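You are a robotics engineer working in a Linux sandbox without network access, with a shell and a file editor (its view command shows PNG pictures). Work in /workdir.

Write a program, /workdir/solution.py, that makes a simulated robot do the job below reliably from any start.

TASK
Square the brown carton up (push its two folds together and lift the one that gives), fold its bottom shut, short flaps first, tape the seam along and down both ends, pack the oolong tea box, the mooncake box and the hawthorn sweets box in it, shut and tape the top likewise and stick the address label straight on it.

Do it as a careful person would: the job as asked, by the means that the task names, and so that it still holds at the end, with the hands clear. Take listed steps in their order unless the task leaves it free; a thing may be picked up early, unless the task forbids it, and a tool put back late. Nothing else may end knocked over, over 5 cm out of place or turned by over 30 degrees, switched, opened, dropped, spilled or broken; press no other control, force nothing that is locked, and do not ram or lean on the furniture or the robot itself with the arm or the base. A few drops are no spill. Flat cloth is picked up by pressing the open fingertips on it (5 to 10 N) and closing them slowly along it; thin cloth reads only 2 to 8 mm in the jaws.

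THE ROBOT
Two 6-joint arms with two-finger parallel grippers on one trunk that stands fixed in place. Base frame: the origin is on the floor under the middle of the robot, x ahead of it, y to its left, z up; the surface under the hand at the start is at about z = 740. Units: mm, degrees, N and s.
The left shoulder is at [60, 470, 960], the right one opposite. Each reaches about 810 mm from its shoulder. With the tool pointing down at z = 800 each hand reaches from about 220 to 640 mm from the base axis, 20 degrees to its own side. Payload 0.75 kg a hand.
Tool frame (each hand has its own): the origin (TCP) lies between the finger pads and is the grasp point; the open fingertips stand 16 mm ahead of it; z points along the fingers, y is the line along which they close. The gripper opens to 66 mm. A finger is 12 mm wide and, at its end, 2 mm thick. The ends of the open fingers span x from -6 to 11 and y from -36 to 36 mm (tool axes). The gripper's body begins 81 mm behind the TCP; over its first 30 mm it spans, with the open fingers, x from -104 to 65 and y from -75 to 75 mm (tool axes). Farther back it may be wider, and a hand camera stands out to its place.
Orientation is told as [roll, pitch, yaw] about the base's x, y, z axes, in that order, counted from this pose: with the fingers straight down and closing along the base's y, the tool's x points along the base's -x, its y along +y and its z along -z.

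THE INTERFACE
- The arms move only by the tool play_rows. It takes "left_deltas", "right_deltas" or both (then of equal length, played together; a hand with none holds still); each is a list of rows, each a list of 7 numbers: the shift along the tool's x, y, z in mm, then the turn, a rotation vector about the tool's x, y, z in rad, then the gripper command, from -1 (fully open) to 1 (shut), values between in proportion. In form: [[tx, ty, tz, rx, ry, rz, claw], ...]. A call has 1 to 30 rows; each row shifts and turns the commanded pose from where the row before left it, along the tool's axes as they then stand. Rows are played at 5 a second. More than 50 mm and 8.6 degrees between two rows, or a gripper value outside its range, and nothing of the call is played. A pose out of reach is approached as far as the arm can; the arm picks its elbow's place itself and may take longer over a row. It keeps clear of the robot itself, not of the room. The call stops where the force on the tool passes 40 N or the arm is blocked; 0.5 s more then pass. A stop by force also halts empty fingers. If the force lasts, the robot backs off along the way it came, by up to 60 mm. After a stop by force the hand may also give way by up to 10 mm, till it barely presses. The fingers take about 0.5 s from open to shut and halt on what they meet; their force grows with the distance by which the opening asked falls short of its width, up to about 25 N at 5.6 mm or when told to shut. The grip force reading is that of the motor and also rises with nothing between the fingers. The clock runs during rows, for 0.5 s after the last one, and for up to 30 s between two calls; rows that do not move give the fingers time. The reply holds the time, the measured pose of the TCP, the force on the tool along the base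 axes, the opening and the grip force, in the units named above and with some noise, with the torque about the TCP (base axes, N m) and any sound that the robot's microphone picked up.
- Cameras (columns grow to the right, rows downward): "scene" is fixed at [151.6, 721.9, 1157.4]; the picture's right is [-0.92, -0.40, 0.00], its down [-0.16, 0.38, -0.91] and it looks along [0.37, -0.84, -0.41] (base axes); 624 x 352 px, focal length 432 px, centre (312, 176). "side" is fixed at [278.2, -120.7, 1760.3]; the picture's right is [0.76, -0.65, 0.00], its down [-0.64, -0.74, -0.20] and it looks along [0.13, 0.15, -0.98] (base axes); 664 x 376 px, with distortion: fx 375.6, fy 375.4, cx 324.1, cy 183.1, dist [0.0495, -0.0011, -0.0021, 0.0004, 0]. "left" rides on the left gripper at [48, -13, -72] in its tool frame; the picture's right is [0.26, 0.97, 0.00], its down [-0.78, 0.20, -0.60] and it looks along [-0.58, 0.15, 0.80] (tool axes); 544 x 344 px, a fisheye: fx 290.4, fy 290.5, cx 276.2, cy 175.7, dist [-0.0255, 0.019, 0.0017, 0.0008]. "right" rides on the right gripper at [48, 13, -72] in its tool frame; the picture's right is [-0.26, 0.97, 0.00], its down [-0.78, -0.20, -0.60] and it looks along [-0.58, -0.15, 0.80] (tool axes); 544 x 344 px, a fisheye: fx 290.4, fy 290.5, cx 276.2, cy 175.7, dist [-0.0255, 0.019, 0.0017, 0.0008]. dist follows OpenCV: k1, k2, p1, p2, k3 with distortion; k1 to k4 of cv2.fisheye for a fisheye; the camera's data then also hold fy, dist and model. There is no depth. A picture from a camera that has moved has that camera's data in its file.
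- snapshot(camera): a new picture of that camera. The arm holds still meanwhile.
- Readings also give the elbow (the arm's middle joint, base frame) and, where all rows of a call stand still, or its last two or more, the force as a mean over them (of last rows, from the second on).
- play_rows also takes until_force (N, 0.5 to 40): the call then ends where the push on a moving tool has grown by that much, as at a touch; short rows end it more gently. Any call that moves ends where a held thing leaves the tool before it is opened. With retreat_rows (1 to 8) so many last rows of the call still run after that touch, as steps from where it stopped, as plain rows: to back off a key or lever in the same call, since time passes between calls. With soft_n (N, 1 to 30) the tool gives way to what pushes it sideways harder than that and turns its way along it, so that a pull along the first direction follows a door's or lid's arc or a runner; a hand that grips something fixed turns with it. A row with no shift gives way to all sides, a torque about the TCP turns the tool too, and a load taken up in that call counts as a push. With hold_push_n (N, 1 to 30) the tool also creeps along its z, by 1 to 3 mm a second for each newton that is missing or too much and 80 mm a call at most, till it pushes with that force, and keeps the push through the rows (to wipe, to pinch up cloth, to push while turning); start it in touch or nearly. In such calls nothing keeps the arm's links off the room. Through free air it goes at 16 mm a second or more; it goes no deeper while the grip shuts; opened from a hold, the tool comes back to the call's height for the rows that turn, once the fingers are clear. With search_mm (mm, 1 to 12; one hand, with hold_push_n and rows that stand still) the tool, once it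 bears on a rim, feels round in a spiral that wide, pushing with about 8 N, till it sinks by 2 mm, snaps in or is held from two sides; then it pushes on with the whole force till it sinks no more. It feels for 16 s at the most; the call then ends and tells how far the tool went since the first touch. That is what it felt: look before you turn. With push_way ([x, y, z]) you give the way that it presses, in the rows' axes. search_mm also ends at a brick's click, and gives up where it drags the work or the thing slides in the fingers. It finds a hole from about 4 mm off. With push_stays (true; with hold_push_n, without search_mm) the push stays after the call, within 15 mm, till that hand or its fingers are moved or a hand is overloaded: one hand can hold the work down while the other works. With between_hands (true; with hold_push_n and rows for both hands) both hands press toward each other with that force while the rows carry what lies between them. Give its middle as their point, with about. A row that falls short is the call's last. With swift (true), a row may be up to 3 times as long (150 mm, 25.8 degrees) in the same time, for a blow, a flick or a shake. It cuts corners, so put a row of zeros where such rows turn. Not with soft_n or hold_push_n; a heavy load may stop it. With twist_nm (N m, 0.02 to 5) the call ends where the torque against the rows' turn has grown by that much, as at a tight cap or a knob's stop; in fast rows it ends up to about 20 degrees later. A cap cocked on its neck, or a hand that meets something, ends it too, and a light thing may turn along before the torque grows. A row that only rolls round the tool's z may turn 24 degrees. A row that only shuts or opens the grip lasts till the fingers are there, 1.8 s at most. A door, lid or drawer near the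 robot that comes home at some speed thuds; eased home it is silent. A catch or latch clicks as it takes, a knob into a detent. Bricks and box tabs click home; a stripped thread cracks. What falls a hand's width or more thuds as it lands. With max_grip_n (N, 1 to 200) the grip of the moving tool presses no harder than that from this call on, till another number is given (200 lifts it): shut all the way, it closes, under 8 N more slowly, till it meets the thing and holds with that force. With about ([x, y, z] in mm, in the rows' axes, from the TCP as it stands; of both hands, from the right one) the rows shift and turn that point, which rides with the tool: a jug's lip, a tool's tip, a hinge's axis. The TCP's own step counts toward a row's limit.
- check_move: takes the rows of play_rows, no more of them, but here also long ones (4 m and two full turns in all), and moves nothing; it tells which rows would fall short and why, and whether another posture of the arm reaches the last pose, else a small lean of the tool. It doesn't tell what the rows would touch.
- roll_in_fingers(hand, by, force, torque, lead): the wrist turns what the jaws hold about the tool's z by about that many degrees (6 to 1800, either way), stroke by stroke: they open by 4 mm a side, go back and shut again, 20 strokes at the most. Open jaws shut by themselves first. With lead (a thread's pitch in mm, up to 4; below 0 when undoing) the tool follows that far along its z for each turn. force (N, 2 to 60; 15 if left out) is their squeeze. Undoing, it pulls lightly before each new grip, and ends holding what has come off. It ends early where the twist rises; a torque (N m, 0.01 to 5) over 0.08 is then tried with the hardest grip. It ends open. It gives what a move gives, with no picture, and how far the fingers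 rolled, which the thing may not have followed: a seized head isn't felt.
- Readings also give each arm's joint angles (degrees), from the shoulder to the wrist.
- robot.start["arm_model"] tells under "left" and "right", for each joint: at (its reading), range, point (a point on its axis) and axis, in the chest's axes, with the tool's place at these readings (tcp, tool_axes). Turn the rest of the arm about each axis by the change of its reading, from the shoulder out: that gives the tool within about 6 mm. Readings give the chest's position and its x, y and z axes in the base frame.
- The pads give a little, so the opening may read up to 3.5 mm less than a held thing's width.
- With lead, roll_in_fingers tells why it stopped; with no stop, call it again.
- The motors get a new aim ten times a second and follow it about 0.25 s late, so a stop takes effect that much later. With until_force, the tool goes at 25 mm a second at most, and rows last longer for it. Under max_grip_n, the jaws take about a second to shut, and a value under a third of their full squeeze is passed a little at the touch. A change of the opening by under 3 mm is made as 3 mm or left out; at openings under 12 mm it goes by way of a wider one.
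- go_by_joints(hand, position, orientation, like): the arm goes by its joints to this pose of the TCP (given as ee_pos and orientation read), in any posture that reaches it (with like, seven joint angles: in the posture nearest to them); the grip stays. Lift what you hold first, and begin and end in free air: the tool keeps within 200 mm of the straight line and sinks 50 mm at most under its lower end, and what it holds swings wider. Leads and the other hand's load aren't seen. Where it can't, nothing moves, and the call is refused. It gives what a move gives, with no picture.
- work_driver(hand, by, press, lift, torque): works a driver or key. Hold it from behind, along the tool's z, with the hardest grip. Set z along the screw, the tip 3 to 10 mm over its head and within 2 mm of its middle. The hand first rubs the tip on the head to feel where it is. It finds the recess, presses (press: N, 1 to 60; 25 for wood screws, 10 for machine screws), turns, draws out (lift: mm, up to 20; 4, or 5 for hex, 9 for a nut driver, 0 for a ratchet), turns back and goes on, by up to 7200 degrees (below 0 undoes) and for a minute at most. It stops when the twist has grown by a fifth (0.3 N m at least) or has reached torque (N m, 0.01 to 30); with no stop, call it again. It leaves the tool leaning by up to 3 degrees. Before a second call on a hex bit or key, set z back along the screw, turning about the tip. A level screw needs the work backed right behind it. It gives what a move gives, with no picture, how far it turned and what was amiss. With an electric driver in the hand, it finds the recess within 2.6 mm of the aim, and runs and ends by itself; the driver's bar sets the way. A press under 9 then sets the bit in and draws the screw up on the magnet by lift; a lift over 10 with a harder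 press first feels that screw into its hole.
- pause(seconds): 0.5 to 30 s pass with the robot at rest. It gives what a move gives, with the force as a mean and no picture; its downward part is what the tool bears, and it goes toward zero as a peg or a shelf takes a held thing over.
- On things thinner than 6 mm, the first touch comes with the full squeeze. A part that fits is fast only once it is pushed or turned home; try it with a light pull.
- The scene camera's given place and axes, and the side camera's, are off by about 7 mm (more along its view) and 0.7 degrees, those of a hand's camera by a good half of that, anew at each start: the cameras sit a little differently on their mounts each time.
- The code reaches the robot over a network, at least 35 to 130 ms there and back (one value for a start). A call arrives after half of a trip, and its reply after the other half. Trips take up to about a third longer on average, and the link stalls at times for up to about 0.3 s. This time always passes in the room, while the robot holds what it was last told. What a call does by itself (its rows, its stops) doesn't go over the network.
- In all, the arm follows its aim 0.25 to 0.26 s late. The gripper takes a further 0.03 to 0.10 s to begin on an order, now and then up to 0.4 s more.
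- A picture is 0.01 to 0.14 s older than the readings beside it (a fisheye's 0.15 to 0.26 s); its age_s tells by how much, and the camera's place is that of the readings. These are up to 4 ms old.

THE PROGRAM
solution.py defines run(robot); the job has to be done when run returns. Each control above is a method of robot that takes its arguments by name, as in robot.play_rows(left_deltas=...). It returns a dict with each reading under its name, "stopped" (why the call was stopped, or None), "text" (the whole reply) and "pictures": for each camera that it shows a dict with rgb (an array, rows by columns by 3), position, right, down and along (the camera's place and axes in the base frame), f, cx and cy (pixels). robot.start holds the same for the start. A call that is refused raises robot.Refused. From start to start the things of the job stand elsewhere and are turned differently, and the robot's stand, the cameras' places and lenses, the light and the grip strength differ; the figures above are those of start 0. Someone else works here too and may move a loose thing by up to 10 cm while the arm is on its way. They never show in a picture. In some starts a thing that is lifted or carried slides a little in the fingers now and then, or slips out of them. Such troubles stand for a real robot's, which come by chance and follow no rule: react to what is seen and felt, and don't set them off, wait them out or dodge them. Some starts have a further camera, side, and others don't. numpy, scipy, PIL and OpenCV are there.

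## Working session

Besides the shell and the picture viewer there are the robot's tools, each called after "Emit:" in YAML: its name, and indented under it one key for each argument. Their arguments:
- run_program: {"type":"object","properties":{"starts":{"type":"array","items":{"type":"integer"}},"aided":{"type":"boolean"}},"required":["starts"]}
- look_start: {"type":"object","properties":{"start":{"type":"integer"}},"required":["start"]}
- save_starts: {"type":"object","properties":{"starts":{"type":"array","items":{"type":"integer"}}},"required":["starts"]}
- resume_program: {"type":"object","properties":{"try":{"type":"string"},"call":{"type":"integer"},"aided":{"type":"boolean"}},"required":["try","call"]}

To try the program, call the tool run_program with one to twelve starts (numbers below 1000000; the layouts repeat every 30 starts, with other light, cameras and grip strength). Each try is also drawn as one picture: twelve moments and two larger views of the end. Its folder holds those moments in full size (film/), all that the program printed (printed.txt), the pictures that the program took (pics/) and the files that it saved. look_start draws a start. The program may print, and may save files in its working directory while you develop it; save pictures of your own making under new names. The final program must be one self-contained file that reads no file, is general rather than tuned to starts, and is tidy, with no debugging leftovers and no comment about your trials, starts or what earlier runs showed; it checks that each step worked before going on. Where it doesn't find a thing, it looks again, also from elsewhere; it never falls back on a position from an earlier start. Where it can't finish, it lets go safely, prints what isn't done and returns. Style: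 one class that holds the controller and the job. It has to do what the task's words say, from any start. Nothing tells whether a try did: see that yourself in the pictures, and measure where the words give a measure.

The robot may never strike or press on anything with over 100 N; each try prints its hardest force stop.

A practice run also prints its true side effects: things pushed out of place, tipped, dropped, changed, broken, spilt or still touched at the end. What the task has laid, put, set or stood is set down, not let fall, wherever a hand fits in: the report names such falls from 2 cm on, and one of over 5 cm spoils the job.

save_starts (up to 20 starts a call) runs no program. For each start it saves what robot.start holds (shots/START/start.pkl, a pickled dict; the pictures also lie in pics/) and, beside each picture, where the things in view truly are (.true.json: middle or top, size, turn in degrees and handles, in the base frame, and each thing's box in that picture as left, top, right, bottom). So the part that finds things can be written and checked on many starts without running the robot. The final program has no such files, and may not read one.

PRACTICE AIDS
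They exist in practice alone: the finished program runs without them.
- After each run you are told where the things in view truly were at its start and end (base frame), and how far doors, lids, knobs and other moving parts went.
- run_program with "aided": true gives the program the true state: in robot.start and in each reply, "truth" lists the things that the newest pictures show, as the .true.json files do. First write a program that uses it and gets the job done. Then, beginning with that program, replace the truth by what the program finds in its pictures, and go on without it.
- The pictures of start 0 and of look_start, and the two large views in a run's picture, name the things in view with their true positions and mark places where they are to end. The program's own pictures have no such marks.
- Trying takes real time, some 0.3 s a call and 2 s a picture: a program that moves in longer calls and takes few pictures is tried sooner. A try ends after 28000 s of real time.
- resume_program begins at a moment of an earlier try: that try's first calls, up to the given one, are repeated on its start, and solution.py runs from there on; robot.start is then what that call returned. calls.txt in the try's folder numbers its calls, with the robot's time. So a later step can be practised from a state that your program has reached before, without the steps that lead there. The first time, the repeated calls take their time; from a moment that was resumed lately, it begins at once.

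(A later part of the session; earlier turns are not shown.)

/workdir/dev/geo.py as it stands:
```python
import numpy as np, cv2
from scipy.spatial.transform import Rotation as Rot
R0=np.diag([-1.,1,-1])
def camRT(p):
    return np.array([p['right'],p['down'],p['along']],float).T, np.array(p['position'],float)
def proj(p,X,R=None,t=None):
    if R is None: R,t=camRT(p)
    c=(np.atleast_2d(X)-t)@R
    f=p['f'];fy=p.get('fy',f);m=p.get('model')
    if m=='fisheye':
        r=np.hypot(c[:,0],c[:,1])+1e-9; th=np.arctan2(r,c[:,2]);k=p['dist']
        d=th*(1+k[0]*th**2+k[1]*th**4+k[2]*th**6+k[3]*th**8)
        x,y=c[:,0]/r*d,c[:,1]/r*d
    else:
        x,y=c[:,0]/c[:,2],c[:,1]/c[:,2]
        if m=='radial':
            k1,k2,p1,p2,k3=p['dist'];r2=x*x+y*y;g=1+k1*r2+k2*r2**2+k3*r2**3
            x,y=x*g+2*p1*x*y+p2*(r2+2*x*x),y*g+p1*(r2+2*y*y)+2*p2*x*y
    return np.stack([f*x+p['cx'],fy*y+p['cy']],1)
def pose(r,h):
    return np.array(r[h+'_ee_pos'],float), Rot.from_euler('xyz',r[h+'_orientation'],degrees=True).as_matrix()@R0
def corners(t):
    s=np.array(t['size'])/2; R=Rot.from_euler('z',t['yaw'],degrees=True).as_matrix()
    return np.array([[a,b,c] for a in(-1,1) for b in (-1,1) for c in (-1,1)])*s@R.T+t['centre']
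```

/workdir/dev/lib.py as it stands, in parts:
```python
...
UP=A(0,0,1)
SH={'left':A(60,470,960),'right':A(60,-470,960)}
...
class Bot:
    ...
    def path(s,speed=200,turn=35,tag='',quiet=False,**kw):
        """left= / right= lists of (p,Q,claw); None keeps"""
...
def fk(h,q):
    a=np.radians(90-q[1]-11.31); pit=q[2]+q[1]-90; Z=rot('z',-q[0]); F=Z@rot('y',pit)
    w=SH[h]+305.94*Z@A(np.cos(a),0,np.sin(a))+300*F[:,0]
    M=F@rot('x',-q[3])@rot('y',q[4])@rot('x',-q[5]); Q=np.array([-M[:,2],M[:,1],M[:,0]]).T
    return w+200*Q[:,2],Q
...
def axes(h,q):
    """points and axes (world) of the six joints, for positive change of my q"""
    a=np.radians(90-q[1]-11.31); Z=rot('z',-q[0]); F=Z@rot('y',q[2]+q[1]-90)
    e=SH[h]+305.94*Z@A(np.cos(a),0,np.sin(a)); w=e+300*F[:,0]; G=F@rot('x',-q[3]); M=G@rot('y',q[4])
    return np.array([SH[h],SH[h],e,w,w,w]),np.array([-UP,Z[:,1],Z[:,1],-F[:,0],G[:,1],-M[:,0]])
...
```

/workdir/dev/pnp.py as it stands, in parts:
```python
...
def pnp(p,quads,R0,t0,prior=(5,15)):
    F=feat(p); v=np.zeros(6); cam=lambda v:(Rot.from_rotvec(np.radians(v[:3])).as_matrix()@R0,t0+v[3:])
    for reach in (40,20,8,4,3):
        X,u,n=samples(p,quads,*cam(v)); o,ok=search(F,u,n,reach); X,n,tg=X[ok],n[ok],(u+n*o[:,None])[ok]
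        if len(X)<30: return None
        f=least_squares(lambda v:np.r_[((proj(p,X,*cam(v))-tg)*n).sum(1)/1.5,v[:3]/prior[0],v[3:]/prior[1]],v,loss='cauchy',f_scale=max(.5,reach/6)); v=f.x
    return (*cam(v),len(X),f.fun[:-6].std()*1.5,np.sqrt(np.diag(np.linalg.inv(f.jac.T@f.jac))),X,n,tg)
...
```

```bash
cd /workdir; ls; wc -l dev/*.py; cat dev/lib.py
```

```text
dev
pics
runs
shots
solution.py
start0
v
   24 dev/camerr.py
   35 dev/dry.py
   24 dev/geo.py
   22 dev/lay.py
  216 dev/lib.py
    8 dev/mont.py
   50 dev/pnp.py
    6 dev/t.py
   22 dev/viz.py
  407 total
import numpy as np, cv2, json, time, pickle, os
from scipy.spatial.transform import Rotation as Rot
from geo import *
np.set_printoptions(precision=1,suppress=True,linewidth=170)
A=lambda *v: np.array(v,float)
def rot(ax,deg):
    ax={'x':A(1,0,0),'y':A(0,1,0),'z':A(0,0,1)}[ax] if isinstance(ax,str) else np.array(ax,float)/np.linalg.norm(ax)
    return Rot.from_rotvec(np.radians(deg)*ax).as_matrix()
def rpy(r,p,y): return Rot.from_euler('xyz',[r,p,y],degrees=True).as_matrix()@R0
def torpy(R): return Rot.from_matrix(R@R0).as_euler('xyz',degrees=True)
def unit(v): v=np.array(v,float); return v/np.linalg.norm(v)
def frame(z,y):
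    z=unit(z);y=unit(np.array(y,float)-z*(z@np.array(y,float)));return np.array([np.cross(y,z),y,z]).T
def hd(a): return A(np.cos(np.radians(a)),np.sin(np.radians(a)),0)
UP=A(0,0,1)
SH={'left':A(60,470,960),'right':A(60,-470,960)}
def ik(h,p,R,flip=False):
    """joint angles q1,q2,q4,q5,q6,q7 in the left arm's signs; None out of reach"""
    w=p-200*R[:,2]-SH[h]; az=np.arctan2(w[1],w[0]); r=np.hypot(w[0],w[1]); d=np.hypot(r,w[2])
    l1,l2=305.94,300.
    if d>l1+l2 or d<60: return None
    a=np.arccos((l1*l1+d*d-l2*l2)/(2*l1*d)); b=np.arccos((l1*l1+l2*l2-d*d)/(2*l1*l2))
    el=np.arctan2(w[2],r)+a
    q2=90-np.degrees(el)-11.31
    pit=np.degrees(np.pi-b-el)
    q4=pit+90-q2
    F=rot('z',np.degrees(az))@rot('y',pit)
    M=F.T@R@np.array([[0,0,-1],[0,1,0],[1,0,0]]).T   # identity where the tool lies along the forearm
    M=F.T@np.array([R[:,2],R[:,1],-R[:,0]]).T
    e=Rot.from_matrix(M).as_euler('XYX',degrees=True)
    if flip or abs(e[0])>120: e=A(e[0]-180*np.sign(e[0]),-e[1],e[2]-180*np.sign(e[2]))
    return A(-np.degrees(az),q2,q4,-e[0],e[1],-e[2],d)
def rows_between(p0,Q0,p1,Q1,n):
    rv=Rot.from_matrix(Q0.T@Q1).as_rotvec()/n; dR=Rot.from_rotvec(rv).as_matrix(); out=[];Q=Q0
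    for i in range(n):
        out.append(np.r_[Q.T@(p1-p0)/n,rv]); Q=Q@dR
    return out
class Bot:
    def __init__(s,robot):
        s.robot=robot; s.r=robot.start; s.n=0; s.truth={}
        s.cmd={h:pose(s.r,h) for h in SH}; s.claw={h:-1. for h in SH}
        for h in SH: s.claw[h]=float(np.clip(1-s.r[h+'_width']/33,-1,1))
        if s.r['clock']>0:
            k=lambda f:np.array([float(v) for v in os.path.basename(f)[:-4].split('_')])
            fs=sorted(('/workdir/dev/st/'+f for f in os.listdir('/workdir/dev/st')),key=os.path.getmtime,reverse=True)
            f=min(fs,key=lambda f:np.abs((k(f)-k(s.key()))*[8,1,1,1]).sum()); st=pickle.load(open(f,'rb'))
            s.cmd,s.claw,s.truth,s.n=st['cmd'],st['claw'],st['truth'],st['n']; s.log=st.get('log',{}); s.mem=st.get('mem',{})
        else: s.log={}; s.mem={}
        s.take(s.r,False)
    def take(s,r,count=True):
        if 'left_ee_pos' in r: s.r=r
        for t in r.get('truth',[]): s.truth[t['name']]=t
        if count: s.n+=1
    def save(s):
        pickle.dump(dict(cmd=s.cmd,claw=s.claw,truth=s.truth,n=s.n,mem=s.mem,r={k:v for k,v in s.r.items() if k not in('pictures','truth','arm_model')}),open(s.key(),'wb'))
    def key(s): return '/workdir/dev/st/%s_%d_%d_%d.pkl'%(s.r['clock'],*np.round(np.array(s.r['left_ee_pos'])+s.r['right_ee_pos']))
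    def at(s,h): return pose(s.r,h)
    def force(s,h): return np.array(s.r.get(h+'_mean force',s.r[h+'_wrist_force']))
    def show(s,tag='',hs=('left','right')):
        for h in hs:
            p,Q=s.at(h); f=lambda v:' '.join('%.0f'%x for x in v); print(f'#{s.n} {tag}','STOP' if s.r.get('stopped') else '',h[0],f(p),'|',f(torpy(Q)),'| lag',f(p-s.cmd[h][0]),'| F',f(s.force(h)),'| w',s.r[h+'_width'])
    def path(s,speed=200,turn=35,tag='',quiet=False,**kw):
        """left= / right= lists of (p,Q,claw); None keeps"""
        hs=[h for h in SH if h in kw]; W={h:kw.pop(h) for h in hs}
        rows={h:[] for h in hs}; poses={h:[] for h in hs}; cur={h:(*s.cmd[h],s.claw[h]) for h in hs}
        for k in range(len(W[hs[0]])):
            nxt={};n=1
            for h in hs:
                w=list(W[h][k])+[None]*3
                nxt[h]=tuple(cur[h][i] if w[i] is None else w[i] for i in range(3))
                n=max(n,np.linalg.norm(nxt[h][0]-cur[h][0])/(speed/5),np.degrees(Rot.from_matrix(cur[h][1].T@nxt[h][1]).magnitude())/(turn/5))
            n=int(np.ceil(n-1e-6))
            for h in hs:
                p,Q=cur[h][:2]
                for i,row in enumerate(rows_between(*cur[h][:2],*nxt[h][:2],n)):
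                    c=cur[h][2]+(nxt[h][2]-cur[h][2])*(i+1)/n
                    rows[h].append([float(v) for v in row]+[float(c)])
                    p=p+Q@row[:3];Q=Q@Rot.from_rotvec(row[3:]).as_matrix(); poses[h].append((p,Q,c))
            cur=nxt
        N=len(rows[hs[0]])
        for h in hs:
            bad=trace(h,poses[h],readq(s.r,h))
            if bad: print('REACH',h,bad,'from',readq(s.r,h)); raise SystemExit
        for i in range(0,N,30):
            before={h:(s.cmd[h],s.at(h)) for h in hs}
            r=s.robot.play_rows(**{h+'_deltas':rows[h][i:i+30] for h in hs},**kw); s.take(r)
            odd=[l for l in r['text'].split('\n') if l and not l.startswith(('left_','right_','clock','chest','left joints','right joints','stops so far'))]
            if odd: print('      !!',[o[:230] for o in odd])
            for h in hs:
                p,Q,c=poses[h][min(i+30,N)-1]; s.cmd[h]=(p,Q); s.claw[h]=c
                if r['stopped']: s.cmd[h]=s.at(h)
            s.save()
            if r['stopped']: break
        if not quiet: s.show(tag,hs)
        return s.r['stopped']
    def go(s,h,p=None,Q=None,c=None,**kw): return s.path(**{h:[(None if p is None else np.array(p,float),Q,c)]},**kw)
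    def by(s,h,d,**kw): return s.go(h,s.cmd[h][0]+np.array(d,float),**kw)
    def settle(s,h,p,Q=None,n=2,**kw):
        for i in range(n):
            a,B=s.at(h); e=np.array(p)-a
            Qn=None if Q is None else Q@B.T@s.cmd[h][1]
            if np.linalg.norm(e)<1.5 and (Q is None or np.degrees(Rot.from_matrix(Q@B.T).magnitude())<.7): break
            s.go(h,s.cmd[h][0]+e,Qn,**kw)
    def joints(s,h,p,Q,**kw):
        r=s.robot.go_by_joints(hand=h,position=[float(v) for v in p],orientation=[float(v) for v in torpy(Q)],**kw); s.take(r); s.cmd[h]=(np.array(p,float),Q); s.save(); s.show('joints',[h])
    def press(s,way,n=2,rows=6,tag='press',**kw):
        """way: {hand: world way}; one hand after the other"""
        for h,w in way.items():
            p0=s.at(h)[0]; Q=s.cmd[h][1]; w=unit(w)
            s.take(s.robot.play_rows(**{h+'_deltas':[[0,0,0,0,0,0,s.claw[h]]]*rows},hold_push_n=n,push_way=[float(v) for v in Q.T@w],**kw))
            s.cmd[h]=(s.cmd[h][0]+w*((s.at(h)[0]-p0)@w+n*.7),Q); s.save(); s.show(tag,[h])
    def pause(s,t): s.take(s.robot.pause(seconds=t)); s.save()
    def snap(s,c,name=None,k=1):
        r=s.robot.snapshot(camera=c); s.take(r); p=r['pictures'][c]
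        if name: cv2.imwrite(name+'.png',cv2.resize(p['rgb'][...,::-1],None,fx=k,fy=k,interpolation=cv2.INTER_CUBIC))
        return p
    def ang(s):
        T=s.truth; c=T.get('brown carton',{})
        print('      T',c.get('centre'),c.get('yaw'),c.get('tilt'),' '.join(''.join(w[0] if w!='back' else 'k' for w in n.split()[2:] if w!='flap')+'=%d'%t['now'] for n,t in sorted(T.items()) if 'now' in t))
    def tell(s,*keys):
        for n,t in s.truth.items():
            if any(k in n for k in keys): print('      T',n.replace('brown carton ',''),t.get('centre',t.get('top')),*[f'{k}={t[k]}' for k in('yaw','tilt','now','foot_top_z') if k in t])

tip=lambda p,Q: np.array(p,float)-16*Q[:,2]
def camtool(h):
    s=1 if h=='left' else -1
    return A(48,-13*s,-72),Rot.from_matrix(np.array([[0.2588*s,0.9659,0],[-0.7762,0.208*s,-0.595],[-0.575,0.154*s,0.8035]]).T).as_matrix()
def aim(h,cam,target,down,off=12):
    """hand pose with its camera at cam and target off degrees above the picture's middle; down: world way that shows downward"""
    t,C=camtool(h)
    z=unit(np.array(target,float)-cam); x=unit(np.cross(down,z)); y=np.cross(z,x)
    Q=np.array([x,y,z]).T@rot('x',-off)@C.T
    return np.array(cam,float)-Q@t,Q
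def ortho(p,z,x0,x1,y0,y1,k=2):
    X,Y=np.meshgrid(np.arange(x0,x1,1/k),np.arange(y1,y0,-1/k))
    u=proj(p,np.c_[X.ravel(),Y.ravel(),np.full(X.size,z)]).reshape(*X.shape,2).astype(np.float32)
    return cv2.remap(p['rgb'],u[...,0],u[...,1],cv2.INTER_CUBIC)
def loadpic(f):
    p=json.load(open(f+'.json')); p['rgb']=cv2.imread(f+'.png')[...,::-1]; return p
ROLLER=A(141.5,-50.5,0)
def gunR(d,beta):
    d=unit(d); c,s=np.cos(np.radians(beta)),np.sin(np.radians(beta))
    X=-UP*c-d*s; Y=-d*c+UP*s
    return np.array([X,Y,np.cross(X,Y)]).T
from scipy.optimize import least_squares
def truegun(b,G0):
    t=b.truth['red tape gun']; c=A(*t['centre'])
    def res(v):
        G=Rot.from_rotvec(v).as_matrix()@G0
        dy=(np.degrees(np.arctan2(G[1,0],G[0,0]))-t['yaw']+180)%360-180
        return np.r_[G@A(-93.5,-17.5,0)+c-t['handles'][0],dy*np.hypot(G[0,0],G[1,0])*1.5,1.5*(np.degrees(np.arccos(G[2,2]))-t['tilt']),2*np.abs(G[2])@A(153.5,62.5,29)-np.diff(t['foot_top_z'])]
    G=Rot.from_rotvec(least_squares(res,np.zeros(3)).x).as_matrix()@G0
    return c,G
DRY=False
def gunrep(b,d=A(0,1,0)):
    if DRY: return
    pg,Qg=b.mem['grip']; p,Q=b.at('left'); G0=Q@Qg.T; c,G=truegun(b,G0)
    print('      roller true',c+G@ROLLER,'read',p+G0@(ROLLER-pg),'beta %.0f'%np.degrees(np.arctan2(-G[:,0]@d,-G[2,0])),'err(gun axes)',np.degrees(Rot.from_matrix(G0.T@G).as_rotvec()))
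LO=A(-175,-104,2,-175,-105,-175); HI=A(175,70,178,175,126,175)
def readq(r,h):
    q=np.delete(np.array(r[h+'_joint angles'],float),2)
    return q if h=='left' else q*A(-1,1,1,-1,1,-1)
def tolike(q,h): return [float(v) for v in np.insert(q if h=='left' else q*A(-1,1,1,-1,1,-1),2,0)]
def iknear(h,p,R,q0):
    q=ik(h,p,R)
    if q is None: return None
    best=None
    for c in (q[:6],q[:6]*A(1,1,1,1,-1,1)+A(0,0,0,180,0,180)):
        c=c+360*np.round((q0-c)/360)
        if best is None or np.abs(c-q0).sum()<np.abs(best-q0).sum(): best=c
    return best
def trace(h,poses,q):
    for i,w in enumerate(poses):
        n=iknear(h,w[0],w[1],q)
        if n is None: return f'row {i} out of reach {w[0]}'
        if (n<LO+1).any() or (n>HI-1).any(): return f'row {i} limit {n}'
        q=n
def span(h,P,tag=''):
    """joint ranges along the poses, for both wrist branches"""
    D=[]
    for a,b in zip(P,P[1:]):
        rv=Rot.from_matrix(a[1].T@b[1]).as_rotvec()
        D+=[(a[0]+(b[0]-a[0])*t,a[1]@Rot.from_rotvec(rv*t).as_matrix()) for t in np.arange(0,1,.1)]
    D.append(P[-1]); q=ik(h,*D[0][:2])
    if q is None: print(tag,h,'start out of reach'); return
    for q in (q[:6],q[:6]*A(1,1,1,1,-1,1)+A(0,0,0,180,0,180)):
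        q=(q+180)%360-180; L=[]
        for w in D:
            q=iknear(h,w[0],w[1],q)
            if q is None: print(tag,h,'out of reach',w[0]); return
            L.append(q)
        L=np.array(L); m=np.minimum(L-LO,HI-L).min()
        print(tag,h[0],'margin %4.0f'%m,' '.join('%4.0f..%-4.0f'%(a,b) for a,b in zip(L[0],L[-1])),'| min|q6| %.0f'%np.abs(L[:,4]).min())
def fk(h,q):
    a=np.radians(90-q[1]-11.31); pit=q[2]+q[1]-90; Z=rot('z',-q[0]); F=Z@rot('y',pit)
    w=SH[h]+305.94*Z@A(np.cos(a),0,np.sin(a))+300*F[:,0]
    M=F@rot('x',-q[3])@rot('y',q[4])@rot('x',-q[5]); Q=np.array([-M[:,2],M[:,1],M[:,0]]).T
    return w+200*Q[:,2],Q
def normal(h,p,Q):
    q=ik(h,p,Q)[:6]
    if q[4]<0: q=q*A(1,1,1,1,-1,1)+A(0,0,0,180,0,180)
    return (q+180)%360-180
def swing(b,**kw):
    """joint-space move on the normal branch"""
    W={}; goal={h:kw.pop(h) for h in SH if h in kw}
    for h,w in goal.items():
        q0=iknear(h,*b.cmd[h],readq(b.r,h)); q1=normal(h,*w[:2]); W[h]=(q0,q1,w[2] if len(w)>2 else None)
    n=int(max(np.abs(q1-q0).max() for q0,q1,c in W.values())/7)+2
    return b.path(**{h:[(*fk(h,q0+(q1-q0)*(i+1)/n),c) for i in range(n)] for h,(q0,q1,c) in W.items()},speed=240,turn=42,**kw)
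def axes(h,q):
    """points and axes (world) of the six joints, for positive change of my q"""
    a=np.radians(90-q[1]-11.31); Z=rot('z',-q[0]); F=Z@rot('y',q[2]+q[1]-90)
    e=SH[h]+305.94*Z@A(np.cos(a),0,np.sin(a)); w=e+300*F[:,0]; G=F@rot('x',-q[3]); M=G@rot('y',q[4])
    return np.array([SH[h],SH[h],e,w,w,w]),np.array([-UP,Z[:,1],Z[:,1],-F[:,0],G[:,1],-M[:,0]])
def jac(h,q,p):
    P,X=axes(h,q); return np.vstack([np.cross(X,p-P).T/1000,X.T])
```

```bash
cd /workdir; cat dev/geo.py; cat dev/pnp.py; cat dev/dry.py; cat solution.py; ls runs
```

```text
import numpy as np, cv2
from scipy.spatial.transform import Rotation as Rot
R0=np.diag([-1.,1,-1])
def camRT(p):
    return np.array([p['right'],p['down'],p['along']],float).T, np.array(p['position'],float)
def proj(p,X,R=None,t=None):
    if R is None: R,t=camRT(p)
    c=(np.atleast_2d(X)-t)@R
    f=p['f'];fy=p.get('fy',f);m=p.get('model')
    if m=='fisheye':
        r=np.hypot(c[:,0],c[:,1])+1e-9; th=np.arctan2(r,c[:,2]);k=p['dist']
        d=th*(1+k[0]*th**2+k[1]*th**4+k[2]*th**6+k[3]*th**8)
        x,y=c[:,0]/r*d,c[:,1]/r*d
    else:
        x,y=c[:,0]/c[:,2],c[:,1]/c[:,2]
        if m=='radial':
            k1,k2,p1,p2,k3=p['dist'];r2=x*x+y*y;g=1+k1*r2+k2*r2**2+k3*r2**3
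            x,y=x*g+2*p1*x*y+p2*(r2+2*x*x),y*g+p1*(r2+2*y*y)+2*p2*x*y
    return np.stack([f*x+p['cx'],fy*y+p['cy']],1)
def pose(r,h):
    return np.array(r[h+'_ee_pos'],float), Rot.from_euler('xyz',r[h+'_orientation'],degrees=True).as_matrix()@R0
def corners(t):
    s=np.array(t['size'])/2; R=Rot.from_euler('z',t['yaw'],degrees=True).as_matrix()
    return np.array([[a,b,c] for a in(-1,1) for b in (-1,1) for c in (-1,1)])*s@R.T+t['centre']
import sys; sys.path.insert(0,'/workdir/dev')
from lib import *
from scipy.ndimage import map_coordinates, gaussian_filter1d
def flatquads():
    zl=lambda x:746+(x+100)*6/140
    R=lambda x0,x1,y,z:[[x0,-y,z(x0)],[x1,-y,z(x1)],[x1,y,z(x1)],[x0,y,z(x0)]]
    return np.array([R(-100,40,47,zl),R(-96.5,36.5,117,zl),R(40,240,51,lambda x:752),R(43.5,236.5,121,lambda x:752),R(-96.5,96.5,121,lambda x:743),R(-100,100,51,lambda x:743)],float)
def truepose(T):
    loc={'':(0,0),' left wall':(-30,0),' back wall':(140,0),' right wall':(170,0)}
    for w,x,y in(('left',-30,82),('right',170,82),('front',0,86),('back',140,86)): loc[f' {w} top flap']=(x,y); loc[f' {w} bottom flap']=(x,-y)
    P=np.array([(*v,*T['brown carton'+k]['centre'][:2]) for k,v in loc.items() if 'brown carton'+k in T])
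    return least_squares(lambda v:(P[:,:2]@rot('z',v[2])[:2,:2].T+v[:2]-P[:,2:]).ravel(),[400,100,T['brown carton']['yaw']]).x
def feat(p):
    f=p['rgb'].astype(np.float32); L=np.log(f+4); a=L[...,0]-L[...,1]; m=(a<-.12)&(a>-.5)&(L[...,1]>4)
    return f[...,0]-f[...,1]*np.exp(np.median(a[m])+.2), a-np.median(a[m]), f[...,1]
def samples(p,quads,R,t):
    H,W=p['rgb'].shape[:2]; ts=np.linspace(0,1,25)[:-1]+1/48
    a=quads; b=np.roll(quads,-1,1); X=(a[:,:,None]*(1-ts[:,None])+b[:,:,None]*ts[:,None]); T=np.broadcast_to((b-a)[:,:,None],X.shape)
    u=proj(p,X.reshape(-1,3),R,t); d=proj(p,(X+T*1e-3).reshape(-1,3),R,t)-u; n=np.c_[d[:,1],-d[:,0]]; n/=np.linalg.norm(n,axis=1)[:,None]
    mask=np.zeros((H*2,W*2),np.uint8); U=u.reshape(len(quads),-1,2); c=proj(p,quads.mean(1),R,t)
    for k in U: cv2.fillPoly(mask,[np.int32(k*2*16)],1,8,4)
    n*=np.sign(((U-c[:,None]).reshape(-1,2)*n).sum(1))[:,None]
    ok=(u[:,0]>4)&(u[:,0]<W-5)&(u[:,1]>4)&(u[:,1]<H-5)
    for s in (.9,4): ok&=map_coordinates(mask,(2*(u+n*s))[:,::-1].T,order=0)==0
    return X.reshape(-1,3)[ok],u[ok],n[ok]
def search(F,u,n,reach):
    s=np.arange(-reach-6,reach+6.1,.5); P=u[:,None]+n[:,None]*s[:,None]
    f,a,g=[map_coordinates(k,P[...,::-1].transpose(2,0,1),order=1,cval=np.nan) for k in F]
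    gr=-gaussian_filter1d(np.nan_to_num(f),2,axis=1,order=1); ins=np.roll((a>.29)&(a<.5)&(g>40),7,1); out=np.roll((a<.1)&(g>25),-11,1)
    gr=np.where(ins&out,gr,0); gr[:,:12]=0; gr[:,-12:]=0
    i=gr.argmax(1); r=np.arange(len(i)); return s[i],gr[r,i]>1.2
def pnp(p,quads,R0,t0,prior=(5,15)):
    F=feat(p); v=np.zeros(6); cam=lambda v:(Rot.from_rotvec(np.radians(v[:3])).as_matrix()@R0,t0+v[3:])
    for reach in (40,20,8,4,3):
        X,u,n=samples(p,quads,*cam(v)); o,ok=search(F,u,n,reach); X,n,tg=X[ok],n[ok],(u+n*o[:,None])[ok]
        if len(X)<30: return None
        f=least_squares(lambda v:np.r_[((proj(p,X,*cam(v))-tg)*n).sum(1)/1.5,v[:3]/prior[0],v[3:]/prior[1]],v,loss='cauchy',f_scale=max(.5,reach/6)); v=f.x
    return (*cam(v),len(X),f.fun[:-6].std()*1.5,np.sqrt(np.diag(np.linalg.inv(f.jac.T@f.jac))),X,n,tg)
if __name__=='__main__':
  out={}
  for s in (7,13,22):
    d=pickle.load(open(f'/workdir/runs/032_start{s}/data.pkl','rb')); v=truepose(d['truth']); quads=flatquads()@rot('z',v[2]).T+A(*v[:2],0)
    for h in SH:
        for i,x in enumerate(d['D']):
            p=x['pics'][h]; R0,t0=camRT(p); o=pnp(p,quads,R0,t0)
            if o is None: continue
            R,t,n,rms,sd=o[:5]; P,Q=pose(x['r'],h); dR=R@R0.T
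            out.setdefault((s,h),[]).append(dict(i=i,q=readq(x['r'],h),qc=iknear(h,*x['cmd'][h],readq(x['r'],h)),P=P,Q=Q,p={k:v for k,v in p.items() if k!='rgb'},X=o[5],n=o[6],tg=o[7],rms=rms,dR=dR,t=t))
            if s==7 and i<10: print(s,h[0],n,'%.2f'%rms,'rot(tool)',Q.T@np.degrees(Rot.from_matrix(dR).as_rotvec()),'tcp',t+dR@(P-t0)-P,'sd',sd[:3].max().round(1),'q',readq(x['r'],h).round())
  pickle.dump(out,open('/tmp/pnp.pkl','wb'))
"""kinematic dry run: python3 dev/dry.py START | run_dir call"""
import sys,os,pickle,runpy,json,glob; sys.path.insert(0,'/workdir/dev')
import lib; from lib import *
class Fake:
    Refused=RuntimeError
    def __init__(s,start,st=None):
        s.start=pickle.load(open(f'/workdir/shots/{start%30}/start.pkl','rb'))
        T={t['name']:t for f in glob.glob(f'/workdir/shots/{start%30}/pics/*.true.json') for t in json.load(open(f))['things']}
        s.start['truth']=list(T.values())
        if st: s.start.update(st['r']); s.start['truth']=[]
        s.r=dict(s.start); s.P={h:(st['cmd'][h] if st else pose(s.r,h)) for h in SH}; s.q={h:readq(s.r,h) for h in SH}
    def out(s):
        for h in SH: s.r[h+'_ee_pos']=list(s.P[h][0]); s.r[h+'_orientation']=list(torpy(s.P[h][1])); s.r[h+'_joint angles']=tolike(s.q[h],h)
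        s.r['text']=''; s.r['stopped']=None; return dict(s.r)
    def play_rows(s,**kw):
        for h in SH:
            low=1e9
            for row in kw.get(h+'_deltas',[]):
                p,Q=s.P[h]; s.P[h]=(p+Q@row[:3],Q@Rot.from_rotvec(row[3:6]).as_matrix()); s.q[h]=iknear(h,*s.P[h],s.q[h])
                X=s.P[h][0]+BODY@s.P[h][1].T; low=min(low,X[:,2].min()-740,np.maximum(X[:,0]-SHELF[0],X[:,2]-SHELF[1]).min())
            if low<12: print('   DRY low clearance',h,round(low))
        return s.out()
    def go_by_joints(s,hand,position,orientation,like=None):
        s.P[hand]=(np.array(position),rpy(*orientation)); s.q[hand]=iknear(hand,*s.P[hand],readq({hand+'_joint angles':like},hand) if like else s.q[hand]); return s.out()
    def pause(s,seconds): return s.out()
    def snapshot(s,camera): return dict(pictures=s.start['pictures'])
box=lambda a,b,c:[[x,y,z] for x in a for y in b for z in c]
BODY=np.array(box((-22,22),(-75,75),(-81,-112))+box((45,65),(-25,25),(-82,-103))+box((-65,-120),(-30,30),(-110,-150))+box((-35,35),(-35,35),(-150,-235)),float)
SHELF=(195,835)
st=None
if len(sys.argv)>2:
    fs=sorted(glob.glob('/workdir/dev/st/*'),key=os.path.getmtime,reverse=True)
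    st=next(x for x in (pickle.load(open(f,'rb')) for f in fs) if x['n']==int(sys.argv[2]) and 'r' in x)
lib.Bot.save=lambda s:None; lib.Bot.show=lambda s,*a:None; lib.Bot.ang=lambda s:None; lib.DRY=True
os.chdir('/tmp'); runpy.run_path('/workdir/solution.py')['run'](Fake(int(sys.argv[1]),st)); print('dry ok')
import sys; sys.path.insert(0,'/workdir/dev')
from lib import *
box=lambda a,b,c:[[x,y,z] for x in a for y in b for z in c]
BODY=np.array(box((-22,22),(-75,75),(-81,-112))+box((45,65),(-25,25),(-82,-103))+box((-65,-120),(-30,30),(-110,-150))+box((-35,35),(-35,35),(-150,-235))+box((0,),(-36,36),(16,)),float)
def run(robot):
    b=Bot(robot); b.show=lambda *a:None; b.save=lambda:None
    t=b.truth['brown carton back wall']; ey=-A(*t['axis']); ey[2]=0; ex=np.cross(ey,UP); C=A(*t['centre'])-70*ex; C[2]=745
    rng=np.random.default_rng(int(C[0]))
    def free(h,p,Q):
        X=p+BODY@Q.T; s=1 if h=='left' else -1
        return X[:,2].min()>835 and np.maximum(X[:,0]-210,X[:,2]-870).min()>0 and (np.minimum(X[:,0]-570,1050-X[:,2])<0).all() and (s*(X[:,1]-20)).min()>15
    def pick(h):
        s=1 if h=='left' else -1; q0=iknear(h,*b.cmd[h],readq(b.r,h))
        for i in range(20000):
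            cam=A(rng.uniform(230,600),20+s*rng.uniform(60,400),rng.uniform(930,1180))
            if not 260<np.linalg.norm(cam-C)<520: continue
            p,Q=aim(h,cam,C,hd(rng.uniform(-130,130))-UP*rng.uniform(0,.5),off=rng.uniform(12,18))
            if ik(h,p,Q) is None: continue
            q=normal(h,p,Q)
            if np.minimum(q-LO,HI-q).min()<8 or q[4]<15: continue
            if all(free(h,*fk(h,q0+(q-q0)*u)) for u in np.linspace(.15,1,10)): return p,Q
        return b.cmd[h]
    D=[]
    for i in range(32):
        swing(b,**{h:pick(h) for h in SH})
        if b.r['stopped']: break
        b.pause(.5)
        D.append(dict(cmd=dict(b.cmd),r={k:v for k,v in b.r.items() if k not in('pictures','truth')},pics={h:b.snap(h) for h in SH}))
    pickle.dump(dict(D=D,truth=b.truth,start=robot.start),open('data.pkl','wb'))
    print(len(D))
003_start0
004_start0
005_start13
006_start13
007_start7
008_start7
009_start7
010_start7
011_start7
012_start7
013_start7
014_start7
015_start7
016_start7
017_start7
018_start7
019_start7
020_start7
021_start7
022_start7
023_start7
024_start7
025_start7
026_start7
027_start7
028_start7
029_start7
030_start7
031_start7
032_start13
032_start22
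032_start7
```

```bash
cd /workdir; ls /tmp/pnp.pkl || python3 dev/pnp.py >/dev/null; cat > dev/errfit.py <<'E'
import sys; sys.path.insert(0,'/workdir/dev')
from lib import *
D=pickle.load(open('/tmp/pnp.pkl','rb'))
def grav(h,q):
    P,X=axes(h,q); p,Q=fk(h,q); e,w=P[2],P[3]
    M=[(0.8,(SH[h]+e)/2,1),(0.7,(e+w)/2,2),(0.9,w+90*Q[:,2],5)]
    return np.array([sum(X[j]@np.cross((c-P[j])/1000,-9.81*m*UP) for m,c,k in M if j<=k) for j in range(6)])
def model(h,d,v,use):
    P,X=axes(h,d['q']); R0_,t0=camRT(d['p']); Q=d['Q']
    dq=v[:6].copy()
    if 'g' in use: dq=dq+v[12:18]*grav(h,d['q'])
    if 'b' in use: dq=dq+v[18:24]*np.tanh(grav(h,d['q'])/.05)
    if 'l' in use: dq=dq+v[24:30]*np.clip((d['qc']-d['q'])/.2,-1,1)
    if 's' in use: dq=dq+v[30:36]*d['q']/100
    w=np.radians(dq)@X; tt=t0+(np.cross(X,t0-P).T@np.radians(dq))+Q@v[9:12]
    return Rot.from_rotvec(w+Q@np.radians(v[6:9])).as_matrix()@R0_,tt
for (s,h),L in D.items():
    for use in ('','g','gb','gl','gs'):
        def res(v):
            return np.r_[np.concatenate([((proj(d['p'],d['X'][::3],*model(h,d,v,use))-d['tg'][::3])*d['n'][::3]).sum(1) for d in L]),v[:6]/2*3,v[6:9]/.4*3,v[9:12]/4*3,v[12:]/1*3]
        f=least_squares(res,np.zeros(36),loss='cauchy',max_nfev=12); r=f.fun[:-36]; v=f.x
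        np.set_printoptions(precision=2)
        print(s,h[0],len(L),'%3s'%use,'mad %.2f'%(1.48*np.median(np.abs(r))),'off',v[:6],*( ['cam',v[6:9],v[9:12].round(1),'g',v[12:18]] if use=='g' else [v[18:][v[18:]!=0]]))
E
time python3 dev/errfit.py
```

```text
/tmp/pnp.pkl
7 l 32     mad 0.40 off [-0.39  0.28 -0.45  1.23  0.41 -0.35] []
7 l 32   g mad 0.35 off [-0.39 -0.08 -0.4   1.28  0.37  0.02] cam [0.23 0.5  0.71] [-0.  -1.   0.5] g [-0.    0.03  0.03  0.24  0.09  0.  ]
7 l 32  gb mad 0.36 off [-0.4  -0.11 -0.36  1.42  0.34  0.09] [ 0.   -0.04 -0.02  0.15 -0.01]
7 l 32  gl mad 0.35 off [-0.4  -0.02 -0.42  1.31  0.39 -0.02] [-0.   -0.   -0.    0.   -0.    0.   -0.01  0.01  0.    0.02  0.01 -0.01]
7 l 32  gs mad 0.35 off [-0.35 -0.08 -0.25  1.21  0.33  0.23] [ 0.    0.    0.   -0.    0.    0.   -0.    0.   -0.   -0.    0.   -0.    0.01 -0.04 -0.06  0.14 -0.   -0.  ]
7 r 32     mad 0.43 off [-0.16 -0.22 -0.06  0.95  0.71 -0.28] []
7 r 32   g mad 0.41 off [-0.17  0.03 -0.16  0.99  0.75 -1.06] cam [ 0.1   0.04 -0.74] [-0.9 -0.5  7.5] g [-0.   -0.02 -0.01 -0.11 -0.    0.  ]
7 r 32  gb mad 0.41 off [-0.18  0.02 -0.11  0.98  0.76  0.12] [ 0.    0.01 -0.03  0.07  0.01]
7 r 32  gl mad 0.42 off [-0.18  0.01 -0.09  0.97  0.74 -0.41] [-0.   -0.    0.   -0.    0.    0.   -0.    0.   -0.01 -0.03 -0.02  0.01]
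7 r 32  gs mad 0.40 off [-0.32 -0.32  0.15  0.96  0.8  -0.28] [-0.    0.   -0.   -0.   -0.   -0.   -0.   -0.   -0.    0.    0.    0.   -0.3  -0.55 -0.16  0.07 -0.32 -0.05]
13 l 32     mad 0.44 off [-1.02 -0.47  0.27  2.65  0.29 -0.7 ] []
13 l 32   g mad 0.40 off [-1.01  0.07  0.21  2.61  0.37 -1.78] cam [ 0.07 -0.06 -0.44] [-8.3  0.9  3.7] g [ 0.   -0.04 -0.06 -0.2  -0.13  0.  ]
13 l 32  gb mad 0.39 off [-1.01 -0.08  0.16  2.59  0.36 -2.02] [ 0.    0.13  0.05 -0.04  0.04]
13 l 32  gl mad 0.39 off [-1.03 -0.    0.26  2.65  0.34 -0.49] [-0.    0.   -0.   -0.   -0.    0.   -0.02  0.01 -0.01 -0.03 -0.04 -0.04]
13 l 32  gs mad 0.38 off [-1.01 -0.26 -0.01  2.66  0.4  -4.26] [ 0.   -0.   -0.   -0.    0.    0.    0.   -0.    0.    0.    0.    0.   -0.06 -0.1   0.18  0.03 -0.04 -0.04]
13 r 32     mad 0.46 off [ 1.12  0.02 -0.22 -4.04 -0.61  2.61] []
13 r 32   g mad 0.51 off [ 1.06 -0.88 -0.16 -3.58 -0.8   1.11] cam [ 0.25 -0.1  -0.76] [ 0.2 -0.3 -0.2] g [-0.    0.08  0.09 -0.82  0.1   0.  ]
13 r 32  gb mad 0.39 off [ 1.09 -0.42 -0.06 -4.36 -0.78  1.91] [-0.   -0.32 -0.03  0.45  0.  ]
13 r 32  gl mad 0.49 off [ 1.08 -0.91 -0.09 -3.62 -0.82  1.15] [ 0.   -0.   -0.   -0.   -0.   -0.    0.04  0.01 -0.    0.03 -0.01  0.01]
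13 r 32  gs mad 0.50 off [ 0.99 -0.61  0.22 -3.41 -0.89  1.16] [-0.   -0.   -0.    0.    0.   -0.    0.   -0.    0.   -0.   -0.    0.    0.05  0.3  -0.29  0.34 -0.1  -0.09]
22 l 32     mad 0.47 off [-0.99 -0.33  0.14  2.35  0.48 -0.18] []
22 l 32   g mad 0.50 off [-1.02 -0.57  0.44  2.37  0.46 -0.72] cam [-0.06 -0.12  0.93] [-0.3 -0.2 -1.1] g [-0.   -0.01 -0.03  0.11  0.1   0.  ]
22 l 32  gb mad 0.45 off [-1.   -0.15  0.18  2.31  0.53 -0.37] [ 0.   -0.03  0.07 -0.05  0.01]
22 l 32  gl mad 0.47 off [-1.05 -0.46  0.38  2.41  0.5  -0.58] [-0.   -0.    0.    0.    0.   -0.    0.03 -0.    0.01  0.01 -0.01 -0.05]
22 l 32  gs mad 0.44 off [-0.96 -0.13  0.26  2.37  0.59 -0.58] [ 0.    0.   -0.   -0.    0.   -0.    0.   -0.    0.    0.    0.   -0.   -0.1  -0.15 -0.06  0.03 -0.16 -0.08]
22 r 32     mad 0.35 off [-0.88  0.01 -0.02  2.05 -0.59  1.73] []
22 r 32   g mad 0.33 off [-0.85 -0.4   0.2   2.01 -0.64  1.73] cam [-0.05  0.16 -0.05] [-3.8 -2.9  0. ] g [-0.    0.03 -0.    0.12  0.    0.  ]
22 r 32  gb mad 0.33 off [-0.85 -0.33  0.16  2.01 -0.64  1.77] [-0.   -0.07  0.04  0.01 -0.03]
22 r 32  gl mad 0.34 off [-0.86 -0.38  0.19  2.01 -0.65  1.88] [ 0.   -0.   -0.   -0.    0.    0.   -0.01  0.01 -0.01 -0.03 -0.01 -0.04]
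22 r 32  gs mad 0.35 off [-0.91 -0.18  0.21  2.01 -0.64  1.84] [ 0.    0.    0.    0.    0.   -0.    0.   -0.    0.    0.    0.    0.   -0.14  0.37 -0.11  0.04 -0.11  0.  ]
real	2m46.129s
user	3m13.966s
sys	0m0.236s
```

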